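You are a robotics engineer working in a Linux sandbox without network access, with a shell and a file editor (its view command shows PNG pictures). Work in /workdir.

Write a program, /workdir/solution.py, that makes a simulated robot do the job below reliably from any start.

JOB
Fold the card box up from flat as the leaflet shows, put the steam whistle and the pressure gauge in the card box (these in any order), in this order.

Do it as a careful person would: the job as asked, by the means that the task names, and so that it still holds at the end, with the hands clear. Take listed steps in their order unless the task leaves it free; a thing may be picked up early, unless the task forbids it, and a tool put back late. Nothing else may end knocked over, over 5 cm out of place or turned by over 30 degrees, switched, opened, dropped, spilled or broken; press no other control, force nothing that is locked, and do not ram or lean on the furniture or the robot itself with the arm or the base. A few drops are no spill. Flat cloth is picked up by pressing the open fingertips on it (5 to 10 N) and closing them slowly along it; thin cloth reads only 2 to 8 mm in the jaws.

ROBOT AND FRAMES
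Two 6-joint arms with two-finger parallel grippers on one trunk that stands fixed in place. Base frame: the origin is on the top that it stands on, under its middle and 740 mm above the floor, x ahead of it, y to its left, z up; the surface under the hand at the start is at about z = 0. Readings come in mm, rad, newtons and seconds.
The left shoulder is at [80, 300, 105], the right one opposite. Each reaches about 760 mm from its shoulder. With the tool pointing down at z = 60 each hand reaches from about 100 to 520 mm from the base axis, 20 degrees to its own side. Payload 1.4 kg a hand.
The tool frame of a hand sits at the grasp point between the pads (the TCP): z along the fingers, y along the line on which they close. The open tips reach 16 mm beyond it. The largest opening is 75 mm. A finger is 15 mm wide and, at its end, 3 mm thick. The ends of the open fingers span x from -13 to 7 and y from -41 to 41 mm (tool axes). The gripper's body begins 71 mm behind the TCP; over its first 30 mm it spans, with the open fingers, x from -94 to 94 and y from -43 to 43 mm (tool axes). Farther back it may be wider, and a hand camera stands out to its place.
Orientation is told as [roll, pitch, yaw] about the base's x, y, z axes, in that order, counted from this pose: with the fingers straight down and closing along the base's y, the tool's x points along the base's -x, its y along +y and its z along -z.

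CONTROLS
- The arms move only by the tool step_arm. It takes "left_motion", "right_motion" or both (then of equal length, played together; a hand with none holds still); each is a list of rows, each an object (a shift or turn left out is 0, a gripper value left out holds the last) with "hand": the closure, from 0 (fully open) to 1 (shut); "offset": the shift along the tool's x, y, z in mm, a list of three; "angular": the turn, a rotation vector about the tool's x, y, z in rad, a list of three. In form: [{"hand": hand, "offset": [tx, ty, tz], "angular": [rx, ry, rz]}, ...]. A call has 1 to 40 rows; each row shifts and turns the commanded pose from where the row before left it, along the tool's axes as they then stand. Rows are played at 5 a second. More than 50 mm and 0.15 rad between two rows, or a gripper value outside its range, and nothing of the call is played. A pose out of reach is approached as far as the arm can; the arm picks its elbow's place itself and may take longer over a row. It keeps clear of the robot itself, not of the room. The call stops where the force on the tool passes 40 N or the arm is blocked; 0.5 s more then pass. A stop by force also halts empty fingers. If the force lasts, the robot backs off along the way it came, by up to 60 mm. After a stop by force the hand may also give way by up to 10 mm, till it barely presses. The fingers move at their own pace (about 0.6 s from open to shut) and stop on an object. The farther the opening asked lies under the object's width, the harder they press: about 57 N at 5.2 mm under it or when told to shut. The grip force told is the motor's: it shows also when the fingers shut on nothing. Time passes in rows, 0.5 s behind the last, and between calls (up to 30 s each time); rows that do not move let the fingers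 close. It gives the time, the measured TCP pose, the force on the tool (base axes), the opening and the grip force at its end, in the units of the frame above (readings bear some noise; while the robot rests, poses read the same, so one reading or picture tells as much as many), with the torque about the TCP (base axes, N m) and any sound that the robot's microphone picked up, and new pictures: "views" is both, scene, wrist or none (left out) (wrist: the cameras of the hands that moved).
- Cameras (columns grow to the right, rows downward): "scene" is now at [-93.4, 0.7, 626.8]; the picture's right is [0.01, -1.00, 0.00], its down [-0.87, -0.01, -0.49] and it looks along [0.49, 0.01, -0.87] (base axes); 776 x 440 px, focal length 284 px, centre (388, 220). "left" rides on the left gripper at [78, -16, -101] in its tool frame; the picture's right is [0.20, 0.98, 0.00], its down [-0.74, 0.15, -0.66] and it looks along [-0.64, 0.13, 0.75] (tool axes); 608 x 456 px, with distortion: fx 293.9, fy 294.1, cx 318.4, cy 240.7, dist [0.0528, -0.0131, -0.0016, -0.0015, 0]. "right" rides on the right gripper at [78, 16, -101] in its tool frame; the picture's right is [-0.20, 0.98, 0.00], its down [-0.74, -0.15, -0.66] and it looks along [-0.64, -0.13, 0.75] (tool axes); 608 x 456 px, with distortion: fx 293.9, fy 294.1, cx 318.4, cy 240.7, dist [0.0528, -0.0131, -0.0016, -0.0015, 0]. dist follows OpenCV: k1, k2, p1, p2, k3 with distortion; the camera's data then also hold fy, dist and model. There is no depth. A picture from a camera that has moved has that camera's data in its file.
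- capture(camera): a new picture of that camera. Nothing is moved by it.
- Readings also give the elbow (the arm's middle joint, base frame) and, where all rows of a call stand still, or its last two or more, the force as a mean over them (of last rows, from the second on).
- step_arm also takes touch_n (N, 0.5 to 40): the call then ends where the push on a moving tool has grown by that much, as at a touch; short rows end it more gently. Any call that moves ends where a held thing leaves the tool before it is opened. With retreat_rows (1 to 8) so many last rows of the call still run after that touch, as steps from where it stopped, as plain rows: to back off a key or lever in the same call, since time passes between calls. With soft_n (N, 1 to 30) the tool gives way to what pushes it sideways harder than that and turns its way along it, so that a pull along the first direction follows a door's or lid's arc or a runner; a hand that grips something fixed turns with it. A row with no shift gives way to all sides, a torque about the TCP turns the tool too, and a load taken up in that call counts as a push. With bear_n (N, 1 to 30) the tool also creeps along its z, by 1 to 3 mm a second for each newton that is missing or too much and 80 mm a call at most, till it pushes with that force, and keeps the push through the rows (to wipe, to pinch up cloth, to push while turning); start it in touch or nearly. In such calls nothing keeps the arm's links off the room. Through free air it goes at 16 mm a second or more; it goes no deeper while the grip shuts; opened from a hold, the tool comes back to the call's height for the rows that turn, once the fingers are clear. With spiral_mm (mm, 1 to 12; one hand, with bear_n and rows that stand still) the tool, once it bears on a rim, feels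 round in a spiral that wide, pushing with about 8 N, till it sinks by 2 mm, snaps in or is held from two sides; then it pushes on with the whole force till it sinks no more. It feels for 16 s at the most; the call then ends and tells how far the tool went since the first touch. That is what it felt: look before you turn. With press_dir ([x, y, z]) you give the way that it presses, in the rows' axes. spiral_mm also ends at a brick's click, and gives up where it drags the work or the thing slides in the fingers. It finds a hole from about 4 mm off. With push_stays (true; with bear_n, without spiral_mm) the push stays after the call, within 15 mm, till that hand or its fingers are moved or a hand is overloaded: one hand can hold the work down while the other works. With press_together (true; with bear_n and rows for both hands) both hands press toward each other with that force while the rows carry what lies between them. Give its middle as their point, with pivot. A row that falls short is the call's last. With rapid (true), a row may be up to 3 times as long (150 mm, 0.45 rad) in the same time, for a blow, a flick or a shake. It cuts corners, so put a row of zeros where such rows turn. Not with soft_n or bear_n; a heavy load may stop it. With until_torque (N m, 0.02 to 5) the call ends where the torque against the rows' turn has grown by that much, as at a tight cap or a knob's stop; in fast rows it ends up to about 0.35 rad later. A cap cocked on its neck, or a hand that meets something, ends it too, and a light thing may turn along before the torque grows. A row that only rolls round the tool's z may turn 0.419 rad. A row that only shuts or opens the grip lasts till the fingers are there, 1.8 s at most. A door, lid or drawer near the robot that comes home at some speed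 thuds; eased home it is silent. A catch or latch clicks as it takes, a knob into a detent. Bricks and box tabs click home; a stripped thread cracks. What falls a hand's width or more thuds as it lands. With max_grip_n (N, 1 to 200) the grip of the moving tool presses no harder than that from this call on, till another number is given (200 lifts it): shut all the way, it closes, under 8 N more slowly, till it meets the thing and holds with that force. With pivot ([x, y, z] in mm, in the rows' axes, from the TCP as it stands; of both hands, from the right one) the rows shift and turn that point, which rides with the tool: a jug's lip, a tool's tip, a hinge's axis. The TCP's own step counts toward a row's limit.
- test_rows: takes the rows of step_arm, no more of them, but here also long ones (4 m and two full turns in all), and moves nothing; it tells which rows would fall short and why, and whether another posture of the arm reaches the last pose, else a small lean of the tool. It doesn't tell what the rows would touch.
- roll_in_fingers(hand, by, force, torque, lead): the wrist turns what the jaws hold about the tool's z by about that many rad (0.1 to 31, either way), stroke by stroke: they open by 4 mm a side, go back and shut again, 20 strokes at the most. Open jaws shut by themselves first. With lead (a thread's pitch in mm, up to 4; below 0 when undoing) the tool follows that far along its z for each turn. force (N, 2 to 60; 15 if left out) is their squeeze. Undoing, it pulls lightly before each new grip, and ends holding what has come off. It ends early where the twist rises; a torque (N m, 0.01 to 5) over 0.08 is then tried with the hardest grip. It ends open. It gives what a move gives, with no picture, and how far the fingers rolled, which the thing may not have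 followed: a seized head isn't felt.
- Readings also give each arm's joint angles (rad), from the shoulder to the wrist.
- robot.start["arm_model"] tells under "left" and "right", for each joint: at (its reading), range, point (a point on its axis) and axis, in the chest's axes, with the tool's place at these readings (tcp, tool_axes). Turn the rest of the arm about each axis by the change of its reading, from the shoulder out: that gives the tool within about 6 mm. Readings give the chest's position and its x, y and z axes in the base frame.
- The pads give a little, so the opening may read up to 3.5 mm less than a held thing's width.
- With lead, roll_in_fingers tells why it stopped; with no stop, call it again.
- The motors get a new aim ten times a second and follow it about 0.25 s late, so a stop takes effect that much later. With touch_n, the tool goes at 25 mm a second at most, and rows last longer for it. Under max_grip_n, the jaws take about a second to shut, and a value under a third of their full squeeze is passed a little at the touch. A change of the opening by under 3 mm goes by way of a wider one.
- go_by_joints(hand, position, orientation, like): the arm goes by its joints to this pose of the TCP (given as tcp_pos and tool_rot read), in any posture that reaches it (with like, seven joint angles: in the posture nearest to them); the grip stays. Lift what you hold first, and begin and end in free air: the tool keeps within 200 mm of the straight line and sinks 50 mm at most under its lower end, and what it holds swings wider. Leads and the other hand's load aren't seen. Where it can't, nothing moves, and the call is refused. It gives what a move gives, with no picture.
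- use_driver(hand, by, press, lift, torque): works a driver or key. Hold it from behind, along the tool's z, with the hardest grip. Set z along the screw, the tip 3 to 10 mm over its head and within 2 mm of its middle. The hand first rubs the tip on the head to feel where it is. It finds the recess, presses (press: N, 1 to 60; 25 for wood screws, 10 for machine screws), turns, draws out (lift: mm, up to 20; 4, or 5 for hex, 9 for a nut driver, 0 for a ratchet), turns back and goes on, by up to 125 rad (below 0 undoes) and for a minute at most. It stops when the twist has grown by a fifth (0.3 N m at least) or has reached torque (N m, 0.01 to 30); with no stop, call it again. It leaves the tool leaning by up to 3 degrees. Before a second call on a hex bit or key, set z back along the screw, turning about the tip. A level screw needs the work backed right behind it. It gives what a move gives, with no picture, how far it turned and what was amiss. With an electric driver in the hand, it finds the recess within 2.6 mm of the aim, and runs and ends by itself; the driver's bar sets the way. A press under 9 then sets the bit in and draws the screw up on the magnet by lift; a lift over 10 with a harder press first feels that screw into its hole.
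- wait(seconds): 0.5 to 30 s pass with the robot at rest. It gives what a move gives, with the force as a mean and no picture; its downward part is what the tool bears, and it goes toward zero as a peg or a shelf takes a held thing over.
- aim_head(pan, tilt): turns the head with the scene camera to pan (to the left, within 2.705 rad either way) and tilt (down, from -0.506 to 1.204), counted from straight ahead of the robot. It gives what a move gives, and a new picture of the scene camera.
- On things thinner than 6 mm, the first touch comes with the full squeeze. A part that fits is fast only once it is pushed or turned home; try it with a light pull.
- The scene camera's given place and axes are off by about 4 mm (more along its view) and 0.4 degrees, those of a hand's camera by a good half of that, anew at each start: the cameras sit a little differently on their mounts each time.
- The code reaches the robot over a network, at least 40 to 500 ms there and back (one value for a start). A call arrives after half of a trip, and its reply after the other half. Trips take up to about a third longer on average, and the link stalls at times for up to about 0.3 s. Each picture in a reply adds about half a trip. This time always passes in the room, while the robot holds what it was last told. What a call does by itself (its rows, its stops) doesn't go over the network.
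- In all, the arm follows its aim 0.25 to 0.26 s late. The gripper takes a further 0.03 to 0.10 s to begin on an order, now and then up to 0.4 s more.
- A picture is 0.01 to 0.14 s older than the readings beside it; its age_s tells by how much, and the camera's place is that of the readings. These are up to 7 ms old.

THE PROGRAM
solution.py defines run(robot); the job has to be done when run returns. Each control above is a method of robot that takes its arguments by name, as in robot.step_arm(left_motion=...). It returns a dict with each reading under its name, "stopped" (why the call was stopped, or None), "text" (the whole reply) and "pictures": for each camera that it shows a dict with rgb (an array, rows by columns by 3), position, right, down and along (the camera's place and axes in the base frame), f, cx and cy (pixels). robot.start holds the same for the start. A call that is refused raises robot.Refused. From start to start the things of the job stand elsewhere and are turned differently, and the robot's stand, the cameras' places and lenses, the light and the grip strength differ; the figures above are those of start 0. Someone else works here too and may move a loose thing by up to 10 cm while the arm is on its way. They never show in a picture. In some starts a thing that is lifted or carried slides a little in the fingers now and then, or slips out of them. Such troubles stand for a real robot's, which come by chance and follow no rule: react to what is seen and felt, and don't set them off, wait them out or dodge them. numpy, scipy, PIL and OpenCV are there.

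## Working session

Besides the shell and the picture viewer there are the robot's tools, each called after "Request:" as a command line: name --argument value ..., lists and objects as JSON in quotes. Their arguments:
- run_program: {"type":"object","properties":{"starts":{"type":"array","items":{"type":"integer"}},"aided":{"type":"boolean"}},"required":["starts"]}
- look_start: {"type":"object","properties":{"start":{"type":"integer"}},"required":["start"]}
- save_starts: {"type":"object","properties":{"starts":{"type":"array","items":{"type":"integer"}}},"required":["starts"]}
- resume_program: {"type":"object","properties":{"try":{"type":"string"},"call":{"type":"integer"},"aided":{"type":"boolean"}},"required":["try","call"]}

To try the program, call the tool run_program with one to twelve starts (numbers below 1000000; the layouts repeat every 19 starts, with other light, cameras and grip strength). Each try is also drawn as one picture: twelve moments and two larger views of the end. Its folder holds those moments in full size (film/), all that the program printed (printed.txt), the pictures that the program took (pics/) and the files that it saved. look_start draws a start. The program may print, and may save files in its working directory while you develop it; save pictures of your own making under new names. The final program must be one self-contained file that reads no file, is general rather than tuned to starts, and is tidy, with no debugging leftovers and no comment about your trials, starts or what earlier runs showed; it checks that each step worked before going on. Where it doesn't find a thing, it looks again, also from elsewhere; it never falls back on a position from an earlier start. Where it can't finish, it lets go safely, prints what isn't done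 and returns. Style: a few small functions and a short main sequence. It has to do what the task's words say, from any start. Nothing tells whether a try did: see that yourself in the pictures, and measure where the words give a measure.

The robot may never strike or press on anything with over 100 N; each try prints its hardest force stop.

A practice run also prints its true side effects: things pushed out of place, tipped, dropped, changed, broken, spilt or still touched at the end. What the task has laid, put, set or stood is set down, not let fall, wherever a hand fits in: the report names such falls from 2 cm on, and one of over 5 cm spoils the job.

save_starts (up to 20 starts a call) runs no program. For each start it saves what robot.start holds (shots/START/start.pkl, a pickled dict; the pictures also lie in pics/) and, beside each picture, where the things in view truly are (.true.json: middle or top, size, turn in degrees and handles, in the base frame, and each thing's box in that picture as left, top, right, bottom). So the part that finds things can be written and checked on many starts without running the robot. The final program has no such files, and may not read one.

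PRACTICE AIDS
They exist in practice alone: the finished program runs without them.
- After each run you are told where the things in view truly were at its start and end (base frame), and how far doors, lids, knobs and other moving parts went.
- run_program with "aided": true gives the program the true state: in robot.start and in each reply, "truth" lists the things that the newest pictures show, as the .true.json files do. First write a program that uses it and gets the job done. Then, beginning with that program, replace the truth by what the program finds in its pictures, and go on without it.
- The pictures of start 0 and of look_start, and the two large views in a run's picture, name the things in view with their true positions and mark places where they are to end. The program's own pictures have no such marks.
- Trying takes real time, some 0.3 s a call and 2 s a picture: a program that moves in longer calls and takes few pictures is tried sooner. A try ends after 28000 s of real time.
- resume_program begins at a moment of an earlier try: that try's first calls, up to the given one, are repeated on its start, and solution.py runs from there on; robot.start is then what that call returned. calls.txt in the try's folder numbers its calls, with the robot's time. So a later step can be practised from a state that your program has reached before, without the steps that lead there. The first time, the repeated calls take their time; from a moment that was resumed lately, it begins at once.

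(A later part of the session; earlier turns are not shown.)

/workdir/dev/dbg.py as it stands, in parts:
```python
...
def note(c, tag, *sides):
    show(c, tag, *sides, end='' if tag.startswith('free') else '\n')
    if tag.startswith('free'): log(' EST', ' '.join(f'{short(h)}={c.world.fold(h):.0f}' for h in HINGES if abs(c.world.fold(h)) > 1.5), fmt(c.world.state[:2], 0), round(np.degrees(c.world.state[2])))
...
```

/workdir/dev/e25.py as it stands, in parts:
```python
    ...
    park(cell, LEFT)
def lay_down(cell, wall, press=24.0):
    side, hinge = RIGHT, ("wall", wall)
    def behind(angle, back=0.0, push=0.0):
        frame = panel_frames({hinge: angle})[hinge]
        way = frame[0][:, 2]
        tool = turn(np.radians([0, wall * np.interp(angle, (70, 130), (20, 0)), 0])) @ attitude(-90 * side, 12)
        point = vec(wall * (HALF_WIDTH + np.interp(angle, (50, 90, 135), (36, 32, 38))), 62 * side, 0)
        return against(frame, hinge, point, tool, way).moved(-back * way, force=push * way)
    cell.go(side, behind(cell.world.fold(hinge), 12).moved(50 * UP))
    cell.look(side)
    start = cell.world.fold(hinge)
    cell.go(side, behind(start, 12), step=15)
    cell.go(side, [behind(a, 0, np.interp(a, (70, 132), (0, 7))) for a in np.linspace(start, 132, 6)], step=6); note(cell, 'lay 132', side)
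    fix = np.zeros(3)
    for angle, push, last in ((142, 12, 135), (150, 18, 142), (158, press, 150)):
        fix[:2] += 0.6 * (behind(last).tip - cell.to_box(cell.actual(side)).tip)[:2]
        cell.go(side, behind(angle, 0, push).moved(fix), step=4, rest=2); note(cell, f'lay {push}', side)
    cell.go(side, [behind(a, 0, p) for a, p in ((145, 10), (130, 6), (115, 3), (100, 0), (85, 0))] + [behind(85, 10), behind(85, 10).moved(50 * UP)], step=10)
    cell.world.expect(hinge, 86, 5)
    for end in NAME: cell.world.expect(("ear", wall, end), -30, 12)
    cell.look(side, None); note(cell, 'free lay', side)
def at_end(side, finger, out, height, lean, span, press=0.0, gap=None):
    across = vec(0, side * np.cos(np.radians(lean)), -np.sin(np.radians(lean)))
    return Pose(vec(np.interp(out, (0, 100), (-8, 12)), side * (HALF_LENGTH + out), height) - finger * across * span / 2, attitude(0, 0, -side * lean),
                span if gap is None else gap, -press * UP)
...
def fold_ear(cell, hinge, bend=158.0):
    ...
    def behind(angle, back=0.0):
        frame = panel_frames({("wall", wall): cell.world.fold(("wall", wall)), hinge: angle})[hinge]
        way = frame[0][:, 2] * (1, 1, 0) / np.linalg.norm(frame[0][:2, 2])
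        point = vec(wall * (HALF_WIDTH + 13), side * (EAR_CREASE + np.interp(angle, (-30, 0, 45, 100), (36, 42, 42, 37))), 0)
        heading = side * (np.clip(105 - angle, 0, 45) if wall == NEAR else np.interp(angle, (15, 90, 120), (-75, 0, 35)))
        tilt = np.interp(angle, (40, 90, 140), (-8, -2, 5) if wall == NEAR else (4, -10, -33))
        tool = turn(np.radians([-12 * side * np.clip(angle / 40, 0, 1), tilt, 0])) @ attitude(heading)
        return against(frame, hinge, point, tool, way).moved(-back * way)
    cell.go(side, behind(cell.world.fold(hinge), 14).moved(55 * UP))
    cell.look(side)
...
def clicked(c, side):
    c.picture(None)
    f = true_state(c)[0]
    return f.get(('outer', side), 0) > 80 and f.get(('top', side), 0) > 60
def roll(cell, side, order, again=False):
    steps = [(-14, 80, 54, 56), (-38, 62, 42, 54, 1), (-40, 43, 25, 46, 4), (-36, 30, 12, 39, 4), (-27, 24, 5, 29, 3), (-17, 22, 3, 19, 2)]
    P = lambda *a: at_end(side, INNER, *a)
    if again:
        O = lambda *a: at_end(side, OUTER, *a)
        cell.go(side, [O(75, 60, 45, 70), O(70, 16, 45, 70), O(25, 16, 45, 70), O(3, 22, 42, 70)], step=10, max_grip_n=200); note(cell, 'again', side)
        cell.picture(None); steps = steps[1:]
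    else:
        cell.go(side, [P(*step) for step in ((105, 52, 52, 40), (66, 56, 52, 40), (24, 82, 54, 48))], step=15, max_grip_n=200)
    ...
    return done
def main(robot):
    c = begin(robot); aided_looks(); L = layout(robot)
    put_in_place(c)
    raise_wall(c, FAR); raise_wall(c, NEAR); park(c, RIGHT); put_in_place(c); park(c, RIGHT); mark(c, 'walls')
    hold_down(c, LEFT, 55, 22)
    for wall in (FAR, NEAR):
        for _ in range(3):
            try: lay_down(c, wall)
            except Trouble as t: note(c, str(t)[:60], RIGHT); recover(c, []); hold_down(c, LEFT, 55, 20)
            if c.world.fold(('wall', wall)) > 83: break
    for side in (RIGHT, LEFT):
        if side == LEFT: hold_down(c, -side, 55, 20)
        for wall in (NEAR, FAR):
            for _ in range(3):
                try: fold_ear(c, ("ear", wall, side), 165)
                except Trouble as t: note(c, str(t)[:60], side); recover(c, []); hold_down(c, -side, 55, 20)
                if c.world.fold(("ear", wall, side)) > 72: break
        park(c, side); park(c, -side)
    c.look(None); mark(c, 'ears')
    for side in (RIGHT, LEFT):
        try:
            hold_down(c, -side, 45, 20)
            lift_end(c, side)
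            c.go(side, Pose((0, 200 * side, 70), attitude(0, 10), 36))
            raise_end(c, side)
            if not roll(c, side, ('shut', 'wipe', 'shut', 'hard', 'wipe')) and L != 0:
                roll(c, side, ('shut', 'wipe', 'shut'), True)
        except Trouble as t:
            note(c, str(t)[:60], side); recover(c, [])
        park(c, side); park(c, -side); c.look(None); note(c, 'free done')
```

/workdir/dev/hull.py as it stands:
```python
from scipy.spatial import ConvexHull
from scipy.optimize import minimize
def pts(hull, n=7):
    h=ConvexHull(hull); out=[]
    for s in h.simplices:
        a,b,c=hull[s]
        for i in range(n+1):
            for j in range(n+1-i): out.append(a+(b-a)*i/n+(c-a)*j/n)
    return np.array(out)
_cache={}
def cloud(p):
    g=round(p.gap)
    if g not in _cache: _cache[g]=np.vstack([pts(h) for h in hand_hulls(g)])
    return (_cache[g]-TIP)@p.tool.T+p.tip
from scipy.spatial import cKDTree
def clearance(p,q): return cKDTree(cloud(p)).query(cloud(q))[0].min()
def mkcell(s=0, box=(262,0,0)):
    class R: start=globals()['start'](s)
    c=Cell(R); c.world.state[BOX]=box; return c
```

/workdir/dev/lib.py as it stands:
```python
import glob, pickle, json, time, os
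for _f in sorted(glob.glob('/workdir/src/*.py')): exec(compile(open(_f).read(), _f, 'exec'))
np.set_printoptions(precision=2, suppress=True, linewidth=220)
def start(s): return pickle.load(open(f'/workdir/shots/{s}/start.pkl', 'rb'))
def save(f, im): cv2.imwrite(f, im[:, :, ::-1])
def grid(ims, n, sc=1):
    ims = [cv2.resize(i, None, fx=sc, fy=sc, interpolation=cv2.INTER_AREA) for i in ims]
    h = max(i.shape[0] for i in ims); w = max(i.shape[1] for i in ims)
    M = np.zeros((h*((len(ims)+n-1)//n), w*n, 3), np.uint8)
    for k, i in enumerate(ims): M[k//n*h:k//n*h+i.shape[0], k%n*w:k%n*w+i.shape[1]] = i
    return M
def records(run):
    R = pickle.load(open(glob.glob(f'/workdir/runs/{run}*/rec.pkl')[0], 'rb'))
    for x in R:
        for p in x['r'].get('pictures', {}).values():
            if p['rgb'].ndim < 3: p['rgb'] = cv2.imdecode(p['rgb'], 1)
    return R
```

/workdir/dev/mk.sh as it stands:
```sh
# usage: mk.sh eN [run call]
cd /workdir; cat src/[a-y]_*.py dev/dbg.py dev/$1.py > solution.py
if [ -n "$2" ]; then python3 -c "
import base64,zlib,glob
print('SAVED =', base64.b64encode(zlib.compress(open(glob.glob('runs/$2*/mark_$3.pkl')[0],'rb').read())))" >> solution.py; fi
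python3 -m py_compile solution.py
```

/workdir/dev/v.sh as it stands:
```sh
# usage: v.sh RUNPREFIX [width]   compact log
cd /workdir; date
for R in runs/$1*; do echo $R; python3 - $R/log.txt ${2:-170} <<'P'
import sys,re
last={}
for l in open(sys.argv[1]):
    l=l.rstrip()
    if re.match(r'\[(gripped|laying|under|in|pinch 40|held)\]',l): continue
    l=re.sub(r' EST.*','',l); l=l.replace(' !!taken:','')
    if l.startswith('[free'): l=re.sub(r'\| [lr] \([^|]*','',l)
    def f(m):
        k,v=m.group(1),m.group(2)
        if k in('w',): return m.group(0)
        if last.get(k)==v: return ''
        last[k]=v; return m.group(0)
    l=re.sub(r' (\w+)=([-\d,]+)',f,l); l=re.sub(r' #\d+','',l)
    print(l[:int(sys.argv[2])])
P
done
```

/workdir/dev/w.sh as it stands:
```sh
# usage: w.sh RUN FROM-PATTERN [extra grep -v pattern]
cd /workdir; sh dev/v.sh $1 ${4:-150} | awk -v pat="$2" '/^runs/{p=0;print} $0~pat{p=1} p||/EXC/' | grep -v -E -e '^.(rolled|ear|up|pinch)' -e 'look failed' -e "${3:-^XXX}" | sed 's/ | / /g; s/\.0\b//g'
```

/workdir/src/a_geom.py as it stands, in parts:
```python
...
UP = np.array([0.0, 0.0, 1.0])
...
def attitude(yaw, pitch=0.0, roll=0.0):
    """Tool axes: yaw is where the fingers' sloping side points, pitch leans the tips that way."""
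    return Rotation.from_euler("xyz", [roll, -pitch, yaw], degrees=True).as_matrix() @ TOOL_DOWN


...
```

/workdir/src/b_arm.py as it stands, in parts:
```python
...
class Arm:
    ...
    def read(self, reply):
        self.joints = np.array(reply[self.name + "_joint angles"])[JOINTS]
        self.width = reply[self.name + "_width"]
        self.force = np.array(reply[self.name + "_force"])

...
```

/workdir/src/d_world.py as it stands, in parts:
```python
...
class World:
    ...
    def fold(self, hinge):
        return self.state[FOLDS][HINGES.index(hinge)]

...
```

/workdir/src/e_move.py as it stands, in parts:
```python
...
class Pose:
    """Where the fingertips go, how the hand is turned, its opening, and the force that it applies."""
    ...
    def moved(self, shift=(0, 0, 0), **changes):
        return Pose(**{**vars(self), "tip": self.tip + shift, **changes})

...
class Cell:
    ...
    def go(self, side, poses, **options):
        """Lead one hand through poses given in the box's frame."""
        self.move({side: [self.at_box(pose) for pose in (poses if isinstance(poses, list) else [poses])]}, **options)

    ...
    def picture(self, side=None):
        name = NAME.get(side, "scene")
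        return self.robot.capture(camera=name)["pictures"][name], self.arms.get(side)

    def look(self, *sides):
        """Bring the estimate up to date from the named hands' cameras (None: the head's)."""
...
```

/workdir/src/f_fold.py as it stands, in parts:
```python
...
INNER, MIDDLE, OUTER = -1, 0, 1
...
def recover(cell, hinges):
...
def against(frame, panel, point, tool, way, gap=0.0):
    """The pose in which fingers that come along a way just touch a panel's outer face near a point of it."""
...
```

```bash
cd /workdir; sh dev/w.sh 041 'MARK walls' '^.(behind|lay |free ear)' | head -190
```

```text
runs/041_start0
MARK walls 130
[free lay] 191s F=86 efl=-28 efr=-28
[free lay] 207s N=88 enl=-26 enr=-26
[swept] 222s r (-40,-60,13) e(4,-3,-2) F(3,-0,1) w=0 N=87 enr=153
[swept] 242s r (45,-60,10) e(-4,-4,-5) F(-1,-1,0) w=0 F=80 efr=159
[swept] 273s l (-43,60,13) e(2,3,-2) F(1,0,0) w=0 N=84 enl=159
[swept] 293s l (45,59,10) e(-6,4,-6) F(-2,1,-0) w=0 F=83 efl=157 box=251,6,2,-88,0
MARK ears 189
[free] 330s efr=85 ir=13
[raised] 342s r (-1,-52,81) e(7,-2,1) F(1,-3,3) w=37 N=83 enr=96 efr=94 or=91 tr=26 ir=36 box=251,5,2,-88,0
[free] 345s enr=81 efr=85 or=35 tr=8 ir=14
[(-38, 62)] 352s r (-5,-80,42) e(3,-4,-1) F(-1,-3,2) w=54 N=82 F=80 enr=105 efr=101 or=92 tr=38 ir=35
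[(-36, 30)] 355s r (-5,-84,25) e(3,-8,-1) F(-1,-2,2) w=39 F=81 enr=95 efr=95 or=91 tr=65 ir=61
[(-17, 22)] 358s r (-6,-95,21) e(2,-10,-0) F(0,-3,3) w=17 N=83 F=82 enr=91 efr=91 or=90 ir=100 box=251,6,2,-88,0
[shut] 360s r (-5,-100,18) e(3,-10,4) F(0,-1,10) w=9 F=83 enr=90 efr=90 tr=67 ir=113
[wipe] 362s r (-5,-106,20) e(3,-13,-2) F(0,1,-1) w=15 tr=62 ir=116 box=251,5,2,-88,0
[wipe] 364s r (-4,-107,3) e(4,-15,-9) F(1,4,4) w=15 tr=65 ir=114
[shut] 366s r (-5,-101,3) e(3,-11,-11) F(1,-0,-1) w=9 tr=64 ir=116
[hard] 368s r (-4,-101,2) e(4,-11,-7) F(1,-1,8) w=9 |
[wipe] 369s r (-6,-106,14) e(2,-14,-8) F(1,3,-2) w=15 tr=58 ir=120
[wipe] 371s r (-5,-108,3) e(3,-15,-9) F(1,3,3) w=15 tr=62 ir=118
[open] 374s r (-8,-94,8) e(0,-3,-6) F(-1,0,-1) w=26 enr=89 efr=89 or=88 tr=54 ir=104
[free] 378s enr=82 efr=85 or=52 tr=37 ir=69
[free done] 386s box=251,6,2,-88,0
[free] 412s F=82 efl=82 il=10 ir=81
[raised] 424s l (-9,51,82) e(-1,2,2) F(1,3,4) w=37 enl=99 efl=96 efr=84 ol=91 tl=32 il=29
[free] 427s enl=85 efl=82 ol=34 tl=10 il=10
[(-38, 62)] 434s l (-9,76,43) e(-1,1,-1) F(-1,2,2) w=54 N=83 enl=100 efl=97 ol=91 tl=56 il=27
[(-36, 30)] 437s l (-8,73,24) e(0,-4,-2) F(-1,1,2) w=39 N=85 F=85 enl=90 efl=93 enr=81 ol=90 tl=92 il=37 or=43 box=251,6,2,-88,0
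[(-17, 22)] 440s l (-8,82,21) e(0,-3,-1) F(-1,0,1) w=20 N=86 F=86 enl=89 efl=89 enr=82 ol=89 tl=96 il=63
[shut] 442s l (-8,83,20) e(1,-7,6) F(0,-0,12) w=20 |
[wipe] 443s l (-8,87,21) e(-0,-6,-1) F(-1,-2,0) w=16 tl=82 il=83
[wipe] 445s l (-9,89,20) e(-1,-4,8) F(1,-4,18) w=16 il=84
[shut] 448s l (-7,85,21) e(1,-5,7) F(1,-1,10) w=15 tl=79 il=89
[hard] 449s l (-8,88,20) e(0,-2,10) F(1,-1,19) w=9 enl=90 efl=90 ol=90 tl=69 il=111
[wipe] 451s l (-7,92,17) e(1,-1,-5) F(-1,-4,-3) w=15 tl=70 il=106 or=42 ir=80
[wipe] 453s l (-6,92,8) e(2,-1,-4) F(1,-7,7) w=16 |
[open] 456s l (-7,88,11) e(1,-2,-3) F(0,-0,0) w=26 |
[free] 460s |
[free done] 468s il=105 tr=37 ir=70 box=252,7,2,-88,0
runs/041_start10
MARK walls 200
[free lay] 258s F=90 efl=-39 efr=-39
[free lay] 274s N=82 enl=-38 enr=-36
[free lay] 289s N=93 enl=-41 enr=-41
[swept] 304s r (-42,-59,14) e(1,-2,0) F(2,1,1) w=0 N=86 enr=164
[swept] 324s r (41,-60,13) e(-7,-4,-2) F(-3,-1,1) w=0 F=86 efr=151 box=264,-2,2,88,0
[swept] 355s l (-41,59,13) e(4,3,-2) F(2,-0,1) w=0 N=87 enl=164
[swept] 374s l (44,60,11) e(-6,4,-4) F(-3,1,-1) w=0 F=86 efl=153
MARK ears 269
[free] 411s efr=80 ir=10
[raised] 424s r (-12,-53,84) e(-4,-3,5) F(0,-4,6) w=37 enr=93 efr=91 or=91 tr=24 ir=27
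[free] 427s enr=87 efr=80 or=34 tr=6 ir=10
[(-38, 62)] 434s r (-11,-76,45) e(-3,-1,1) F(-2,-3,2) w=54 enr=92 efr=92 or=91 tr=51 ir=28
[(-36, 30)] 437s r (-10,-70,26) e(-2,7,0) F(-1,0,2) w=39 F=85 enr=89 efr=89 or=87 tr=95 ir=32
[stopped in row 3 (right hand): the held ] 440s r (-9,-74,23) e(-1,11,2) F(0,0,-0) w=21 F=86 or=88 tr=96 ir=60
[(-17, 22)] 442s r (-9,-77,22) e(-1,9,1) F(-3,2,0) w=20 or=89 tr=98
[shut] 444s r (-8,-76,21) e(0,13,7) F(-0,3,12) w=18 tr=97 ir=62
[wipe] 445s r (-10,-79,22) e(-2,14,0) F(-0,4,0) w=18 tr=96 ir=63 box=263,-3,2,88,0
[wipe] 447s r (-12,-79,21) e(-3,13,9) F(0,7,16) w=17 tr=95 ir=64
[shut] 449s r (-8,-77,22) e(-0,13,8) F(-0,3,8) w=18 ir=65
[hard] 451s r (-8,-77,21) e(-0,13,11) F(-1,0,15) w=17 tr=92 ir=69
[stopped in row 5 (right hand): the held ] 453s r (-8,-80,25) e(0,13,3) F(-0,-1,-0) w=15 enr=90 efr=90 or=90 tr=78 ir=100 box=263,-4,2,88,0
[wipe] 454s r (-11,-87,24) e(-3,6,2) F(-2,6,-1) w=15 tr=79
  SOUND [('heard', 'click, click')]
[wipe] 456s r (-9,-88,7) e(-1,5,-5) F(-1,8,5) w=15 tr=84 ir=97 !!heard:click, click CLICK
[open] 458s r (-8,-89,13) e(-0,1,-1) F(-0,-0,1) w=26 or=89 ir=96
[free] 463s |
[free done] 472s box=261,-3,2,88,0
[free] 498s efl=81
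[free] 518s F=85 tl=2 il=12
[raised] 530s l (-7,52,83) e(1,3,3) F(1,4,4) w=37 enl=90 efl=90 efr=89 ol=91 tl=23 il=32
[free] 533s enl=87 efl=81 ol=34 tl=6 il=12
[(-38, 62)] 540s l (-9,78,44) e(-1,3,1) F(-1,2,2) w=54 enl=90 efl=90 ol=91 tl=43 il=32
[(-36, 30)] 544s l (-8,72,26) e(0,-4,-0) F(-1,-1,2) w=39 enl=89 efl=89 ol=85 tl=84 il=45
[(-17, 22)] 547s l (-7,79,22) e(1,-7,0) F(-0,0,5) w=19 F=86 efr=90 ol=89 tl=96 il=64
[shut] 549s l (-6,80,21) e(2,-9,7) F(-1,-1,12) w=18 tl=95
[wipe] 551s l (-9,82,22) e(-1,-11,-0) F(-1,-5,0) w=18 tl=94 il=66
[wipe] 552s l (-10,83,21) e(-2,-10,9) F(1,-6,16) w=17 efr=89 il=67
[shut] 554s l (-7,80,22) e(1,-9,8) F(0,-2,8) w=17 efr=90 tl=92 il=69
[hard] 556s l (-7,81,20) e(1,-9,10) F(-0,2,14) w=16 tl=90 il=73
[wipe] 558s l (-9,84,23) e(-1,-9,1) F(-1,-5,-3) w=16 efr=89 ol=88 tl=84 il=82
[wipe] 560s l (-10,84,21) e(-2,-9,9) F(1,-7,16) w=16 |
[open] 563s l (-6,81,21) e(2,-9,7) F(0,-1,2) w=26 tl=82 il=74
[free] 567s enl=87 efl=83 efr=90 ol=50 tl=54 il=46
[again] 572s l (-5,74,43) e(2,4,-3) F(-0,0,-0) w=70 efl=84 ol=57
[(-38, 62)] 574s l (-8,80,39) e(0,5,-5) F(1,1,-1) w=54 efl=85 ol=61 tl=57 il=48
[stopped in row 4 (left hand): the held t] 575s l (-9,81,31) e(-1,7,-3) F(1,-0,-0) w=47 enl=88 efl=84 ol=53 tl=19 il=90 box=259,-7,2,88,0
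[stopped in row 2 (left hand): the held t] 576s l (-11,82,28) e(-3,8,-5) F(1,-1,-0) w=46 r (-10,-44,5) e(-5,1,1) F(0,-0,1) w=0 enl=87 efl=83 ol=
[(-36, 30)] 579s l (-12,86,19) e(-4,10,-7) F(-1,1,-0) w=39 efl=84 ol=52 tl=22 il=57 box=258,-11,2,89,0
[(-17, 22)] 582s l (-10,87,18) e(-2,1,-3) F(-2,1,-0) w=19 N=86 efl=87 ol=69 tl=14 il=32
[shut] 584s l (-9,88,18) e(-1,-2,4) F(-2,-1,8) w=18 ol=70 tl=13 il=31
[stopped in row 2 (left hand): the held t] 584s l (-9,82,21) e(-1,-11,-1) F(-1,-0,0) w=18 tl=11 il=30 box=258,-15,2,89,0
[wipe] 587s l (-10,86,22) e(-2,-6,-0) F(-2,-10,1) w=14 N=85 F=85 enl=88 efl=88 ol=77 tl=8 il=24 box=259,-12,2,88,0
[wipe] 589s l (-10,89,16) e(-2,-4,4) F(-1,-8,15) w=16 enl=87 efl=87 ol=73 tl=12 il=27 box=259,-11,2,88,0
[shut] 591s l (-7,86,17) e(1,-4,3) F(-2,-3,7) w=16 tl=10
[open] 593s l (-8,92,15) e(-0,2,1) F(-2,1,-0) w=26 enl=86 efl=85 ol=61 tl=20 il=43
[free] 598s enl=85 efl=81 ol=39
[free done] 607s box=257,-12,2,88,0
runs/041_start9
MARK walls 179
[free lay] 255s F=90 efl=-39 efr=-39
[free lay] 271s N=89 enl=-38 enr=-38
[swept] 287s r (-41,-60,15) e(3,-3,0) F(2,-1,1) w=0 N=83 enr=154
[swept] 306s r (40,-62,11) e(-8,-6,-3) F(-2,-1,1) w=0 F=87 efr=145
[swept] 338s l (-45,57,14) e(1,0,-1) F(2,-1,0) w=0 N=81 enl=161
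[swept] 358s l (43,62,10) e(-7,7,-5) F(-1,1,1) w=0 F=86 efl=149
MARK ears 238
[free] 394s F=83 efr=77 ir=11
[raised] 407s r (-10,-52,84) e(-2,-3,5) F(0,-2,3) w=36 N=81 F=81 enr=96 efr=95 or=91 tr=20 ir=33
[free] 410s enr=82 efr=77 or=41 tr=6 ir=14
[(-38, 62)] 417s r (-9,-79,45) e(-1,-4,1) F(-1,-3,2) w=54 F=80 enr=106 efr=103 or=92 tr=40 ir=34
[(-36, 30)] 421s r (-10,-80,25) e(-2,-4,-1) F(-1,-1,1) w=40 F=81 enr=91 efr=92 or=89 tr=64 ir=64
[(-17, 22)] 425s r (-10,-91,21) e(-2,-5,-0) F(0,-1,2) w=17 N=83 F=83 enr=90 efr=90 tr=67 ir=97
[shut] 427s r (-10,-95,19) e(-2,-5,5) F(1,-0,10) w=9 or=90 tr=68 ir=112
[wipe] 428s r (-11,-100,21) e(-3,-8,-1) F(-0,3,-2) w=15 tr=66 ir=114
[wipe] 430s r (-11,-101,8) e(-3,-9,-5) F(1,6,3) w=15 tr=68 ir=112
[shut] 432s r (-8,-96,8) e(-0,-6,-6) F(0,-0,-1) w=9 tr=66 ir=114 box=263,1,2,-92,0
[hard] 434s r (-8,-96,7) e(-0,-6,-2) F(1,-0,9) w=9 |
[wipe] 436s r (-10,-101,17) e(-2,-9,-5) F(1,3,-2) w=15 tr=62 ir=117 box=262,0,2,-92,0
[wipe] 437s r (-10,-102,6) e(-2,-10,-6) F(1,5,4) w=15 tr=64 ir=116
[open] 440s r (-7,-91,14) e(1,-1,-0) F(0,1,1) w=26 enr=89 efr=89 or=88 tr=57 ir=102
[free] 444s enr=82 efr=82 or=52 tr=38 ir=68
[again] 450s r (-6,-77,42) e(1,-7,-3) F(-1,-2,-1) w=70 F=82 enr=88 efr=88 or=81
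[(-38, 62)] 451s r (-9,-84,40) e(-1,-9,-4) F(2,-1,-0) w=54 enr=87 efr=87 or=78
[(-36, 30)] 455s r (-11,-83,22) e(-3,-7,-4) F(-2,-1,0) w=39 N=84 F=84 enr=88 efr=88 or=84 tr=44 ir=91
[(-17, 22)] 458s r (-11,-91,19) e(-3,-5,-2) F(-2,-2,-1) w=19 enr=89 efr=89 or=89 tr=55 ir=107
[shut] 460s r (-11,-96,14) e(-3,-6,-0) F(-0,-1,5) w=9 enr=90 efr=90 or=90 tr=62 ir=117
[wipe] 461s r (-11,-101,19) e(-3,-9,-3) F(-1,2,-3) w=15 tr=60 ir=119 box=262,1,2,-92,0
[wipe] 463s r (-11,-102,6) e(-3,-9,-6) F(1,5,4) w=15 tr=63 ir=117 box=262,0,2,-92,0
[shut] 465s r (-9,-96,7) e(-1,-6,-7) F(0,-1,-0) w=9 |
[open] 467s r (-10,-93,11) e(-2,-3,-3) F(-1,-0,0) w=26 enr=89 efr=89 or=89 tr=57 ir=107 box=262,1,2,-92,0
[free] 472s enr=82 efr=82 or=52 tr=38 ir=70
[free done] 480s |
[free] 508s efl=79 il=12
[raised] 521s l (-7,53,84) e(1,4,4) F(1,4,5) w=36 enl=90 efl=90 efr=81 ol=91 tl=24 il=32
[free] 524s enl=85 efl=79 ol=34 tl=6 il=12
[(-38, 62)] 531s l (-7,77,45) e(1,2,1) F(-1,1,2) w=54 enl=90 efl=90 ol=91 tl=47 il=32
[(-36, 30)] 534s l (-7,71,26) e(1,-5,0) F(-1,0,3) w=40 enl=89 efl=89 ol=86 tl=85 il=45 or=41
[(-17, 22)] 537s l (-7,79,22) e(1,-7,0) F(-1,0,1) w=20 N=86 F=86 ol=89 tl=97 il=62
[shut] 539s l (-6,80,21) e(2,-10,7) F(0,-2,13) w=19 tl=96 il=63
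[wipe] 541s l (-7,82,22) e(1,-11,0) F(-2,-5,-2) w=19 tl=94 il=66
[wipe] 542s l (-8,83,20) e(-0,-10,8) F(2,-7,16) w=19 tl=93 il=67
[shut] 545s l (-6,80,22) e(2,-10,8) F(-0,-2,8) w=19 tl=92 il=69
[hard] 546s l (-6,81,21) e(2,-9,11) F(1,1,17) w=17 ol=88 tl=87 il=77
[wipe] 548s l (-7,84,23) e(1,-8,1) F(-1,-5,-3) w=16 ol=89 tl=80 il=87
[wipe] 550s l (-8,84,19) e(0,-8,7) F(0,-8,14) w=16 |
[open] 553s l (-6,82,19) e(2,-8,5) F(-1,-2,1) w=26 ol=88 tl=81 il=80
[free] 557s enl=85 efl=84 ol=50 tl=55 il=49
[again] 562s l (-8,74,43) e(-0,4,-2) F(0,1,-2) w=70 F=85 ol=54
[(-38, 62)] 564s l (-8,81,40) e(0,6,-4) F(1,0,-0) w=55 ol=58
[stopped in row 5 (left hand): the held t] 565s l (-9,81,29) e(-1,7,-4) F(1,-1,-0) w=47 N=87 F=86 enl=86 efl=85 enr=82 ol=56 tl=22 il=88 or=40 tr=
[(-36, 30)] 568s l (-10,81,21) e(-2,5,-5) F(-2,1,1) w=44 N=86 F=87 efl=108 ol=61 tl=12 il=109 box=261,-2,2,-92,0
[(-17, 22)] 571s l (-10,81,20) e(-2,-5,-2) F(-3,1,1) w=44 F=90 enl=87 efl=119 ol=68 tl=11 il=110
[shut] 573s l (-9,81,19) e(-1,-8,5) F(-1,-2,8) w=44 ol=67 tl=15 il=106
[wipe] 574s l (-10,83,21) e(-2,-9,-1) F(-3,-4,0) w=44 ol=68 tl=11 il=110 box=261,-1,2,-92,1
[wipe] 576s l (-10,84,19) e(-2,-9,7) F(2,-6,14) w=44 F=91 efl=120 ol=69 box=262,-1,2,-92,0
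[shut] 578s l (-8,82,19) e(-0,-8,5) F(-0,-3,5) w=44 F=90 enl=86 efl=107 ol=67 tl=15 il=106
[open] 581s l (-9,81,19) e(-1,-9,5) F(-1,-1,2) w=44 enl=92 efl=88 ol=69 tl=12 il=109
[free] 585s F=89 enl=85 efl=86 ol=50 tl=19 il=60
[free done] 595s efr=85 tr=37 ir=69 box=257,-5,2,-94,0
```

```bash
cd /workdir && python3 - <<'E'
s=open('dev/e25.py').read()
s=s.replace("return against(frame, hinge, point, tool, way).moved(-back * way)\n    cell.go(side, behind(cell.world.fold(hinge), 14)","return against(frame, hinge, point, tool, way).moved(-back * way, force=way * np.interp(angle, (110, 160), (0, 2)))\n    cell.go(side, behind(cell.world.fold(hinge), 14)")
s=s.replace('fold_ear(c, ("ear", wall, side), 165)','fold_ear(c, ("ear", wall, side), 161)').replace("press=24.0","press=26.0")
a=s.index('def roll(');b=s.index('def main')
s=s[:a]+'''def roll(cell, side):
    def pose(out, height, lean, span, press=0.0, push=0.0):
        return at_end(side, OUTER, out, height, lean, span).moved(force=(0, -side * push, -press))
    cell.go(side, [pose(130, 22, 52, 40), pose(90, 24, 52, 40), pose(52, 42, 54, 48), pose(19, 35, 54, 56)], step=15, rest=0, max_grip_n=200)
    cell.go(side, pose(2, 31, 48, 57, 0, 7), step=8, rest=2); note(cell, 'upright', side)
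    cell.go(side, [pose(2, 28, 44, 48, 1, 7), pose(2, 33, 48, 28, 9, 5)], step=8, rest=3); note(cell, 'corner', side)
    cell.go(side, [pose(2, 28, 36, 42, 5, 5), pose(2, 23, 25, 46, 4, 4), pose(2, 20, 12, 40, 4, 3)], step=8, rest=1); note(cell, 'over', side)
    cell.go(side, pose(2, 8, 0, 35, 2, 2), step=6, rest=2); note(cell, 'low', side)
    cell.go(side, [pose(2, 7, lean, span) for lean, span in ((1, 28), (2, 22), (4, 16), (5, 9))], step=8, rest=4); note(cell, 'shut', side)
    for _ in range(3):
        if cell.arms[side].width < 11.5: break
        cell.go(side, [pose(2, 7, 0, 20), pose(2, 7, 0, 20), pose(2, 9, 8, 8, -3)], step=8, rest=4); note(cell, 'shut', side)
    cell.picture(side)
    cell.go(side, [pose(6, 10, 0, 22), pose(10, 10, 0, 36)], rest=2); note(cell, 'open', side)
    cell.go(side, [pose(28, 14, 10, 62), pose(34, 80, 10, 70)], step=12)
    cell.look(side, None)
    done = clicked(cell, side)
    note(cell, "free", side)
    return done
def press_home(cell, side):
    spot = Pose((0, side * 90, 51), attitude(-90 * side, 12), 60)
    cell.go(side, spot.moved(25 * UP))
    cell.look(side)
    cell.go(side, [spot.moved(5 * UP), spot], step=8)
    for press in (10, 22):
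        cell.go(side, spot.moved(force=-press * UP), step=4, rest=2); note(cell, 'home', side)
    cell.go(side, [spot, spot.moved(30 * UP)], step=10); cell.picture(None); note(cell, 'free home')
'''+s[b:]
a=s.index("            if not roll(c, side");b=s.index("        except Trouble as t:\n            note(c, str(t)[:60], side); recover(c, [])\n        park")
s=s[:a]+'''            for _ in range(3):
                if roll(c, side):
                    press_home(c, side); break
                c.go(side, at_end(side, OUTER, 130, 60, 40, 40))
'''+s[b:]
open('dev/e26.py','w').write(s)
E
sh dev/mk.sh e26 && python3 dev/dry.py 0; python3 - <<'E'
exec(open('/workdir/dev/lib.py').read()); exec(open('/workdir/dev/hull.py').read())
hold=Pose((-6,45,3),attitude(0,10,-20))
print(clearance(hold,Pose((0,-90,51),attitude(90,12),60)), clearance(hold,Pose((0,-90,76),attitude(90,12),60)), clearance(hold,at_end(-1,OUTER,2,8,0,35)))
E
```

```text
107 lines; 227 calls

[free done] 227s #227 |  EST N=86 F=86 enl=88 efl=88 enr=88 efr=88 ol=48 tl=14 il=16 or=48 tr=14 ir=16 (262,0) 0
53.32216974378133 63.18491806662987 55.14188672724934
```

Request:
run_program --starts '[0,9,10,15]' --aided true

```text
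start 0: the program ran to its end; ended at 529 s after 342 calls; force stops 0; side effects: none; picture: runs/042_start0/film.png
truly, at the start (base frame, mm): card box middle [286.0, -50.0, 2.0], turned -73.0 degrees; steam whistle middle [429.0, 269.0, 14.0], turned 179.0 degrees; card box inside top [290.0, -49.0, 3.0], turned -73.0 degrees; pressure gauge middle [302.0, -314.0, 12.0], turned -52.0 degrees; card box right inner wall middle [335.0, -214.0, 2.0], turned to 0.0 degrees (shut 90.0, open 0.0); card box right wall top middle [327.0, -189.0, 2.0], turned to 0.0 degrees (shut 90.0, open 0.0); card box right outer wall middle [319.0, -162.0, 2.0], turned to 0.0 degrees (shut 90.0, open 0.0); card box right back ear middle [400.0, -138.0, 2.0], turned to 0.0 degrees (shut 90.0, open 0.0); card box right front ear middle [238.0, -186.0, 2.0], turned to 0.0 degrees (shut 90.0, open 0.0); card box left back ear middle [333.0, 86.0, 2.0], turned to 0.0 degrees (shut 90.0, open 0.0); card box left inner wall middle [237.0, 115.0, 2.0], turned to 0.0 degrees (shut 90.0, open 0.0); card box left wall top middle [244.0, 89.0, 2.0], turned to 0.0 degrees (shut 90.0, open 0.0); card box back wall middle [368.0, -25.0, 2.0], turned to 0.0 degrees (shut 90.0, open 0.0); card box left outer wall middle [252.0, 63.0, 2.0], turned to 0.0 degrees (shut 90.0, open 0.0); card box front wall middle [204.0, -74.0, 2.0], turned to 0.0 degrees (shut 90.0, open 0.0); box leaflet middle [605.0, 37.0, 133.0], turned -88.0 degrees
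truly, at the end (base frame, mm): card box middle [239.0, -151.0, 2.0], turned -89.0 degrees; steam whistle middle [429.0, 269.0, 14.0], turned 179.0 degrees; card box inside top [243.0, -151.0, 3.0], turned -89.0 degrees; pressure gauge middle [302.0, -314.0, 12.0], turned -52.0 degrees; card box right inner wall middle [241.0, -248.0, 58.0], turned to 74.2 degrees (shut 90.0, open 0.0); card box right wall top middle [241.0, -270.0, 46.0], turned to 24.7 degrees (shut 90.0, open 0.0); card box right back ear middle [277.0, -240.0, 26.0], turned to 91.2 degrees (shut 90.0, open 0.0); card box right outer wall middle [241.0, -257.0, 22.0], turned to 58.6 degrees (shut 90.0, open 0.0); card box right front ear middle [206.0, -242.0, 25.0], turned to 89.1 degrees (shut 90.0, open 0.0); card box back wall middle [302.0, -150.0, 26.0], turned to 86.5 degrees (shut 90.0, open 0.0); card box front wall middle [177.0, -152.0, 26.0], turned to 89.4 degrees (shut 90.0, open 0.0); card box left back ear middle [274.0, -54.0, 26.0], turned to 76.1 degrees (shut 90.0, open 0.0); card box left front ear middle [202.0, -57.0, 25.0], turned to 79.5 degrees (shut 90.0, open 0.0); card box left inner wall middle [236.0, 20.0, 7.0], turned to 12.7 degrees (shut 90.0, open 0.0); card box left outer wall middle [237.0, -33.0, 2.0], turned to -0.0 degrees (shut 90.0, open 0.0); card box left wall top middle [237.0, -6.0, 2.0], turned to 1.3 degrees (shut 90.0, open 0.0)
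truly, parts that move: card box right inner wall turns from 90 (shut) to 0 (open) degrees: 0 at the start, -0.1 to 125.7 on the way, 74.2 at the end; card box right wall top turns from 90 (shut) to 0 (open) degrees: 0 at the start, 0 to 55.3 on the way, 24.7 at the end; card box right outer wall turns from 90 (shut) to 0 (open) degrees: 0 at the start, -0.2 to 110.3 on the way, 58.6 at the end; card box right back ear turns from 90 (shut) to 0 (open) degrees: 0 at the start, -78.4 to 171.7 on the way, 91.2 at the end; card box right front ear turns from 90 (shut) to 0 (open) degrees: 0 at the start, -57.6 to 152 on the way, 89.1 at the end; card box left back ear turns from 90 (shut) to 0 (open) degrees: 0 at the start, -78.4 to 171.1 on the way, 76.1 at the end; card box left inner wall turns from 90 (shut) to 0 (open) degrees: 0 at the start, 0 to 33.1 on the way, 12.7 at the end; card box left wall top turns from 90 (shut) to 0 (open) degrees: 0 at the start, 0 to 5.9 on the way, 1.3 at the end

start 9: the program ran to its end; ended at 623 s after 393 calls; force stops 2, the hardest at 40 N; side effects: none; picture: runs/042_start9/film.png
truly, at the start (base frame, mm): card box middle [280.0, -25.0, 2.0], turned -89.0 degrees; steam whistle middle [399.0, 304.0, 14.0], turned 128.0 degrees; card box inside top [284.0, -25.0, 3.0], turned -89.0 degrees; pressure gauge middle [306.0, -299.0, 12.0], turned 131.0 degrees; card box right inner wall middle [284.0, -196.0, 2.0], turned to 0.0 degrees (shut 90.0, open 0.0); card box right back ear middle [367.0, -140.0, 2.0], turned to 0.0 degrees (shut 90.0, open 0.0); card box right wall top middle [283.0, -170.0, 2.0], turned to 0.0 degrees (shut 90.0, open 0.0); card box right outer wall middle [283.0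, -142.0, 2.0], turned to 0.0 degrees (shut 90.0, open 0.0); card box left inner wall middle [276.0, 147.0, 2.0], turned to 0.0 degrees (shut 90.0, open 0.0); card box left back ear middle [362.0, 94.0, 2.0], turned to 0.0 degrees (shut 90.0, open 0.0); card box left wall top middle [277.0, 120.0, 2.0], turned to 0.0 degrees (shut 90.0, open 0.0); box leaflet middle [498.0, -62.0, 133.0], turned -90.0 degrees; card box left outer wall middle [277.0, 93.0, 2.0], turned to 0.0 degrees (shut 90.0, open 0.0); card box right front ear middle [198.0, -143.0, 2.0], turned to 0.0 degrees (shut 90.0, open 0.0); card box back wall middle [366.0, -23.0, 2.0], turned to -0.0 degrees (shut 90.0, open 0.0); card box left front ear middle [193.0, 90.0, 2.0], turned to 0.0 degrees (shut 90.0, open 0.0)
truly, at the end (base frame, mm): card box middle [256.0, 0.0, 2.0], turned -90.0 degrees; steam whistle middle [399.0, 304.0, 14.0], turned 128.0 degrees; card box inside top [260.0, 0.0, 3.0], turned -90.0 degrees; pressure gauge middle [306.0, -299.0, 12.0], turned 131.0 degrees; card box right inner wall middle [256.0, -138.0, 66.0], turned to 2.5 degrees (shut 90.0, open 0.0); card box right wall top middle [256.0, -123.0, 43.0], turned to 1.2 degrees (shut 90.0, open 0.0); card box right outer wall middle [256.0, -108.0, 21.0], turned to 54.3 degrees (shut 90.0, open 0.0); card box left wall top middle [255.0, 90.0, 50.0], turned to 82.3 degrees (shut 90.0, open 0.0); card box right back ear middle [292.0, -90.0, 26.0], turned to 88.7 degrees (shut 90.0, open 0.0); card box left outer wall middle [255.0, 93.0, 26.0], turned to 89.4 degrees (shut 90.0, open 0.0); card box left inner wall middle [255.0, 86.0, 27.0], turned to 96.8 degrees (shut 90.0, open 0.0); card box right front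 ear middle [220.0, -92.0, 26.0], turned to 86.0 degrees (shut 90.0, open 0.0); box leaflet middle [498.0, -62.0, 133.0], turned -90.0 degrees; card box back wall middle [319.0, 0.0, 26.0], turned to 86.3 degrees (shut 90.0, open 0.0); card box front wall middle [193.0, 0.0, 26.0], turned to 86.2 degrees (shut 90.0, open 0.0)
truly, parts that move: card box right inner wall turns from 90 (shut) to 0 (open) degrees: 0 at the start, -4.5 to 41.4 on the way, 2.5 at the end; card box right back ear turns from 90 (shut) to 0 (open) degrees: 0 at the start, -78.9 to 166.9 on the way, 88.7 at the end; card box right wall top turns from 90 (shut) to 0 (open) degrees: 0 at the start, -3 to 14.2 on the way, 1.2 at the end; card box right outer wall turns from 90 (shut) to 0 (open) degrees: 0 at the start, -0.2 to 98.6 on the way, 54.3 at the end; card box left inner wall turns from 90 (shut) to 0 (open) degrees: 0 at the start, -13.6 to 108.1 on the way, 96.8 at the end; card box left back ear turns from 90 (shut) to 0 (open) degrees: 0 at the start, -78.9 to 171.7 on the way, 89.5 at the end; card box left wall top turns from 90 (shut) to 0 (open) degrees: 0 at the start, 0 to 158.4 on the way, 82.3 at the end; card box left outer wall turns from 90 (shut) to 0 (open) degrees: 0 at the start, -0.2 to 110 on the way, 89.4 at the end

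start 10: the program ran to its end; ended at 652 s after 454 calls; force stops 0; side effects: none; picture: runs/042_start10/film.png
truly, at the start (base frame, mm): card box middle [266.0, -48.0, 2.0], turned 77.0 degrees; steam whistle middle [401.0, 269.0, 14.0], turned 136.0 degrees; card box inside top [262.0, -47.0, 3.0], turned 77.0 degrees; pressure gauge middle [406.0, -393.0, 12.0], turned 114.0 degrees; card box left front ear middle [322.0, -181.0, 2.0], turned to 0.0 degrees (shut 90.0, open 0.0); card box left inner wall middle [227.0, -216.0, 2.0], turned to 0.0 degrees (shut 90.0, open 0.0); card box right inner wall middle [305.0, 119.0, 2.0], turned to 0.0 degrees (shut 90.0, open 0.0); card box left wall top middle [234.0, -189.0, 2.0], turned to 0.0 degrees (shut 90.0, open 0.0); card box left outer wall middle [240.0, -163.0, 2.0], turned to 0.0 degrees (shut 90.0, open 0.0); card box right wall top middle [299.0, 93.0, 2.0], turned to 0.0 degrees (shut 90.0, open 0.0); card box front wall middle [350.0, -68.0, 2.0], turned to 0.0 degrees (shut 90.0, open 0.0); card box right front ear middle [375.0, 47.0, 2.0], turned to 0.0 degrees (shut 90.0, open 0.0); card box right outer wall middle [293.0, 66.0, 2.0], turned to 0.0 degrees (shut 90.0, open 0.0); card box right back ear middle [210.0, 84.0, 2.0], turned to 0.0 degrees (shut 90.0, open 0.0); card box left back ear middle [158.0, -143.0, 2.0], turned to 0.0 degrees (shut 90.0, open 0.0); box leaflet middle [588.0, 1.0, 133.0], turned -91.0 degrees
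truly, at the end (base frame, mm): card box middle [261.0, 1.0, 2.0], turned 83.0 degrees; steam whistle middle [400.0, 267.0, 14.0], turned 138.0 degrees; card box inside top [257.0, 1.0, 3.0], turned 83.0 degrees; pressure gauge middle [406.0, -393.0, 12.0], turned 114.0 degrees; card box left wall top middle [246.0, -129.0, 37.0], turned to 17.8 degrees (shut 90.0, open 0.0); card box right wall top middle [276.0, 126.0, 39.0], turned to 52.4 degrees (shut 90.0, open 0.0); card box left inner wall middle [248.0, -115.0, 58.0], turned to 70.2 degrees (shut 90.0, open 0.0); card box right inner wall middle [274.0, 104.0, 51.0], turned to 60.2 degrees (shut 90.0, open 0.0); card box left outer wall middle [248.0, -110.0, 18.0], turned to 42.3 degrees (shut 90.0, open 0.0); card box right outer wall middle [274.0, 110.0, 19.0], turned to 45.7 degrees (shut 90.0, open 0.0); card box left front ear middle [286.0, -93.0, 26.0], turned to 89.0 degrees (shut 90.0, open 0.0); card box right front ear middle [308.0, 89.0, 26.0], turned to 83.9 degrees (shut 90.0, open 0.0); card box right back ear middle [236.0, 95.0, 26.0], turned to 88.6 degrees (shut 90.0, open 0.0); card box left back ear middle [215.0, -85.0, 26.0], turned to 89.2 degrees (shut 90.0, open 0.0); card box front wall middle [324.0, -6.0, 26.0], turned to 87.3 degrees (shut 90.0, open 0.0); card box back wall middle [199.0, 8.0, 26.0], turned to 86.9 degrees (shut 90.0, open 0.0)
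truly, parts that move: card box left front ear turns from 90 (shut) to 0 (open) degrees: 0 at the start, -78.9 to 167.8 on the way, 89 at the end; card box left inner wall turns from 90 (shut) to 0 (open) degrees: 0 at the start, -0.4 to 122.1 on the way, 70.2 at the end; card box right inner wall turns from 90 (shut) to 0 (open) degrees: 0 at the start, -0.6 to 108.8 on the way, 60.2 at the end; card box left wall top turns from 90 (shut) to 0 (open) degrees: 0 at the start, -1.6 to 62.4 on the way, 17.8 at the end; card box left outer wall turns from 90 (shut) to 0 (open) degrees: 0 at the start, -0.2 to 92.4 on the way, 42.3 at the end; card box right wall top turns from 90 (shut) to 0 (open) degrees: 0 at the start, 0 to 98.4 on the way, 52.4 at the end; card box front wall turns from 90 (shut) to 0 (open) degrees: 0 at the start, 0 to 161.1 on the way, 87.3 at the end; card box right front ear turns from 90 (shut) to 0 (open) degrees: 0 at the start, -78.9 to 172 on the way, 83.9 at the end

start 15: the program ran to its end; ended at 584 s after 346 calls; force stops 1, the hardest at 40 N; side effects: none; picture: runs/042_start15/film.png
truly, at the start (base frame, mm): card box middle [233.0, 8.0, 2.0], turned 107.0 degrees; steam whistle middle [365.0, 311.0, 14.0], turned -45.0 degrees; card box inside top [229.0, 7.0, 3.0], turned 107.0 degrees; pressure gauge middle [310.0, -278.0, 12.0], turned -6.0 degrees; card box left inner wall middle [283.0, -156.0, 2.0], turned to 0.0 degrees (shut 90.0, open 0.0); box leaflet middle [488.0, -70.0, 133.0], turned -92.0 degrees; card box left wall top middle [275.0, -130.0, 2.0], turned to 0.0 degrees (shut 90.0, open 0.0); card box left front ear middle [347.0, -79.0, 2.0], turned to 0.0 degrees (shut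 90.0, open 0.0); card box left outer wall middle [267.0, -104.0, 2.0], turned to 0.0 degrees (shut 90.0, open 0.0); card box right front ear middle [280.0, 145.0, 2.0], turned to 0.0 degrees (shut 90.0, open 0.0); card box left back ear middle [186.0, -128.0, 2.0], turned to 0.0 degrees (shut 90.0, open 0.0); card box right inner wall middle [183.0, 173.0, 2.0], turned to 0.0 degrees (shut 90.0, open 0.0); card box right wall top middle [191.0, 147.0, 2.0], turned to 0.0 degrees (shut 90.0, open 0.0); card box right outer wall middle [199.0, 121.0, 2.0], turned to 0.0 degrees (shut 90.0, open 0.0); card box front wall middle [315.0, 33.0, 2.0], turned to 0.0 degrees (shut 90.0, open 0.0); card box back wall middle [151.0, -17.0, 2.0], turned to 0.0 degrees (shut 90.0, open 0.0)
truly, at the end (base frame, mm): card box middle [258.0, 85.0, 2.0], turned 88.0 degrees; steam whistle middle [372.0, 323.0, 14.0], turned -52.0 degrees; card box inside top [254.0, 86.0, 3.0], turned 88.0 degrees; pressure gauge middle [311.0, -271.0, 12.0], turned -7.0 degrees; card box right wall top middle [262.0, 208.0, 43.0], turned to 35.6 degrees (shut 90.0, open 0.0); card box right inner wall middle [261.0, 186.0, 54.0], turned to 72.0 degrees (shut 90.0, open 0.0); card box right outer wall middle [262.0, 194.0, 21.0], turned to 52.0 degrees (shut 90.0, open 0.0); card box right back ear middle [224.0, 178.0, 27.0], turned to 87.7 degrees (shut 90.0, open 0.0); card box front wall middle [321.0, 83.0, 26.0], turned to 84.7 degrees (shut 90.0, open 0.0); card box back wall middle [194.0, 88.0, 26.0], turned to 84.7 degrees (shut 90.0, open 0.0); card box left wall top middle [254.0, -33.0, 46.0], turned to 33.9 degrees (shut 90.0, open 0.0); card box left inner wall middle [254.0, -12.0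, 60.0], turned to 59.3 degrees (shut 90.0, open 0.0); box leaflet middle [491.0, -69.0, 133.0], turned -92.0 degrees; card box left outer wall middle [254.0, -21.0, 22.0], turned to 58.2 degrees (shut 90.0, open 0.0)
truly, parts that move: card box left inner wall turns from 90 (shut) to 0 (open) degrees: 0 at the start, 0 to 104 on the way, 59.3 at the end; card box left wall top turns from 90 (shut) to 0 (open) degrees: 0 at the start, -1.3 to 59.9 on the way, 33.9 at the end; card box left front ear turns from 90 (shut) to 0 (open) degrees: 0 at the start, -73.9 to 165.2 on the way, 88.7 at the end; card box left outer wall turns from 90 (shut) to 0 (open) degrees: 0 at the start, -0.1 to 100.5 on the way, 58.2 at the end; card box right front ear turns from 90 (shut) to 0 (open) degrees: 0 at the start, -73.9 to 172 on the way, 87.6 at the end; card box left back ear turns from 90 (shut) to 0 (open) degrees: 0 at the start, -70.5 to 172 on the way, 87.3 at the end; card box right inner wall turns from 90 (shut) to 0 (open) degrees: 0 at the start, 0 to 122.6 on the way, 72 at the end; card box right wall top turns from 90 (shut) to 0 (open) degrees: 0 at the start, -0.4 to 69.6 on the way, 35.6 at the end
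```

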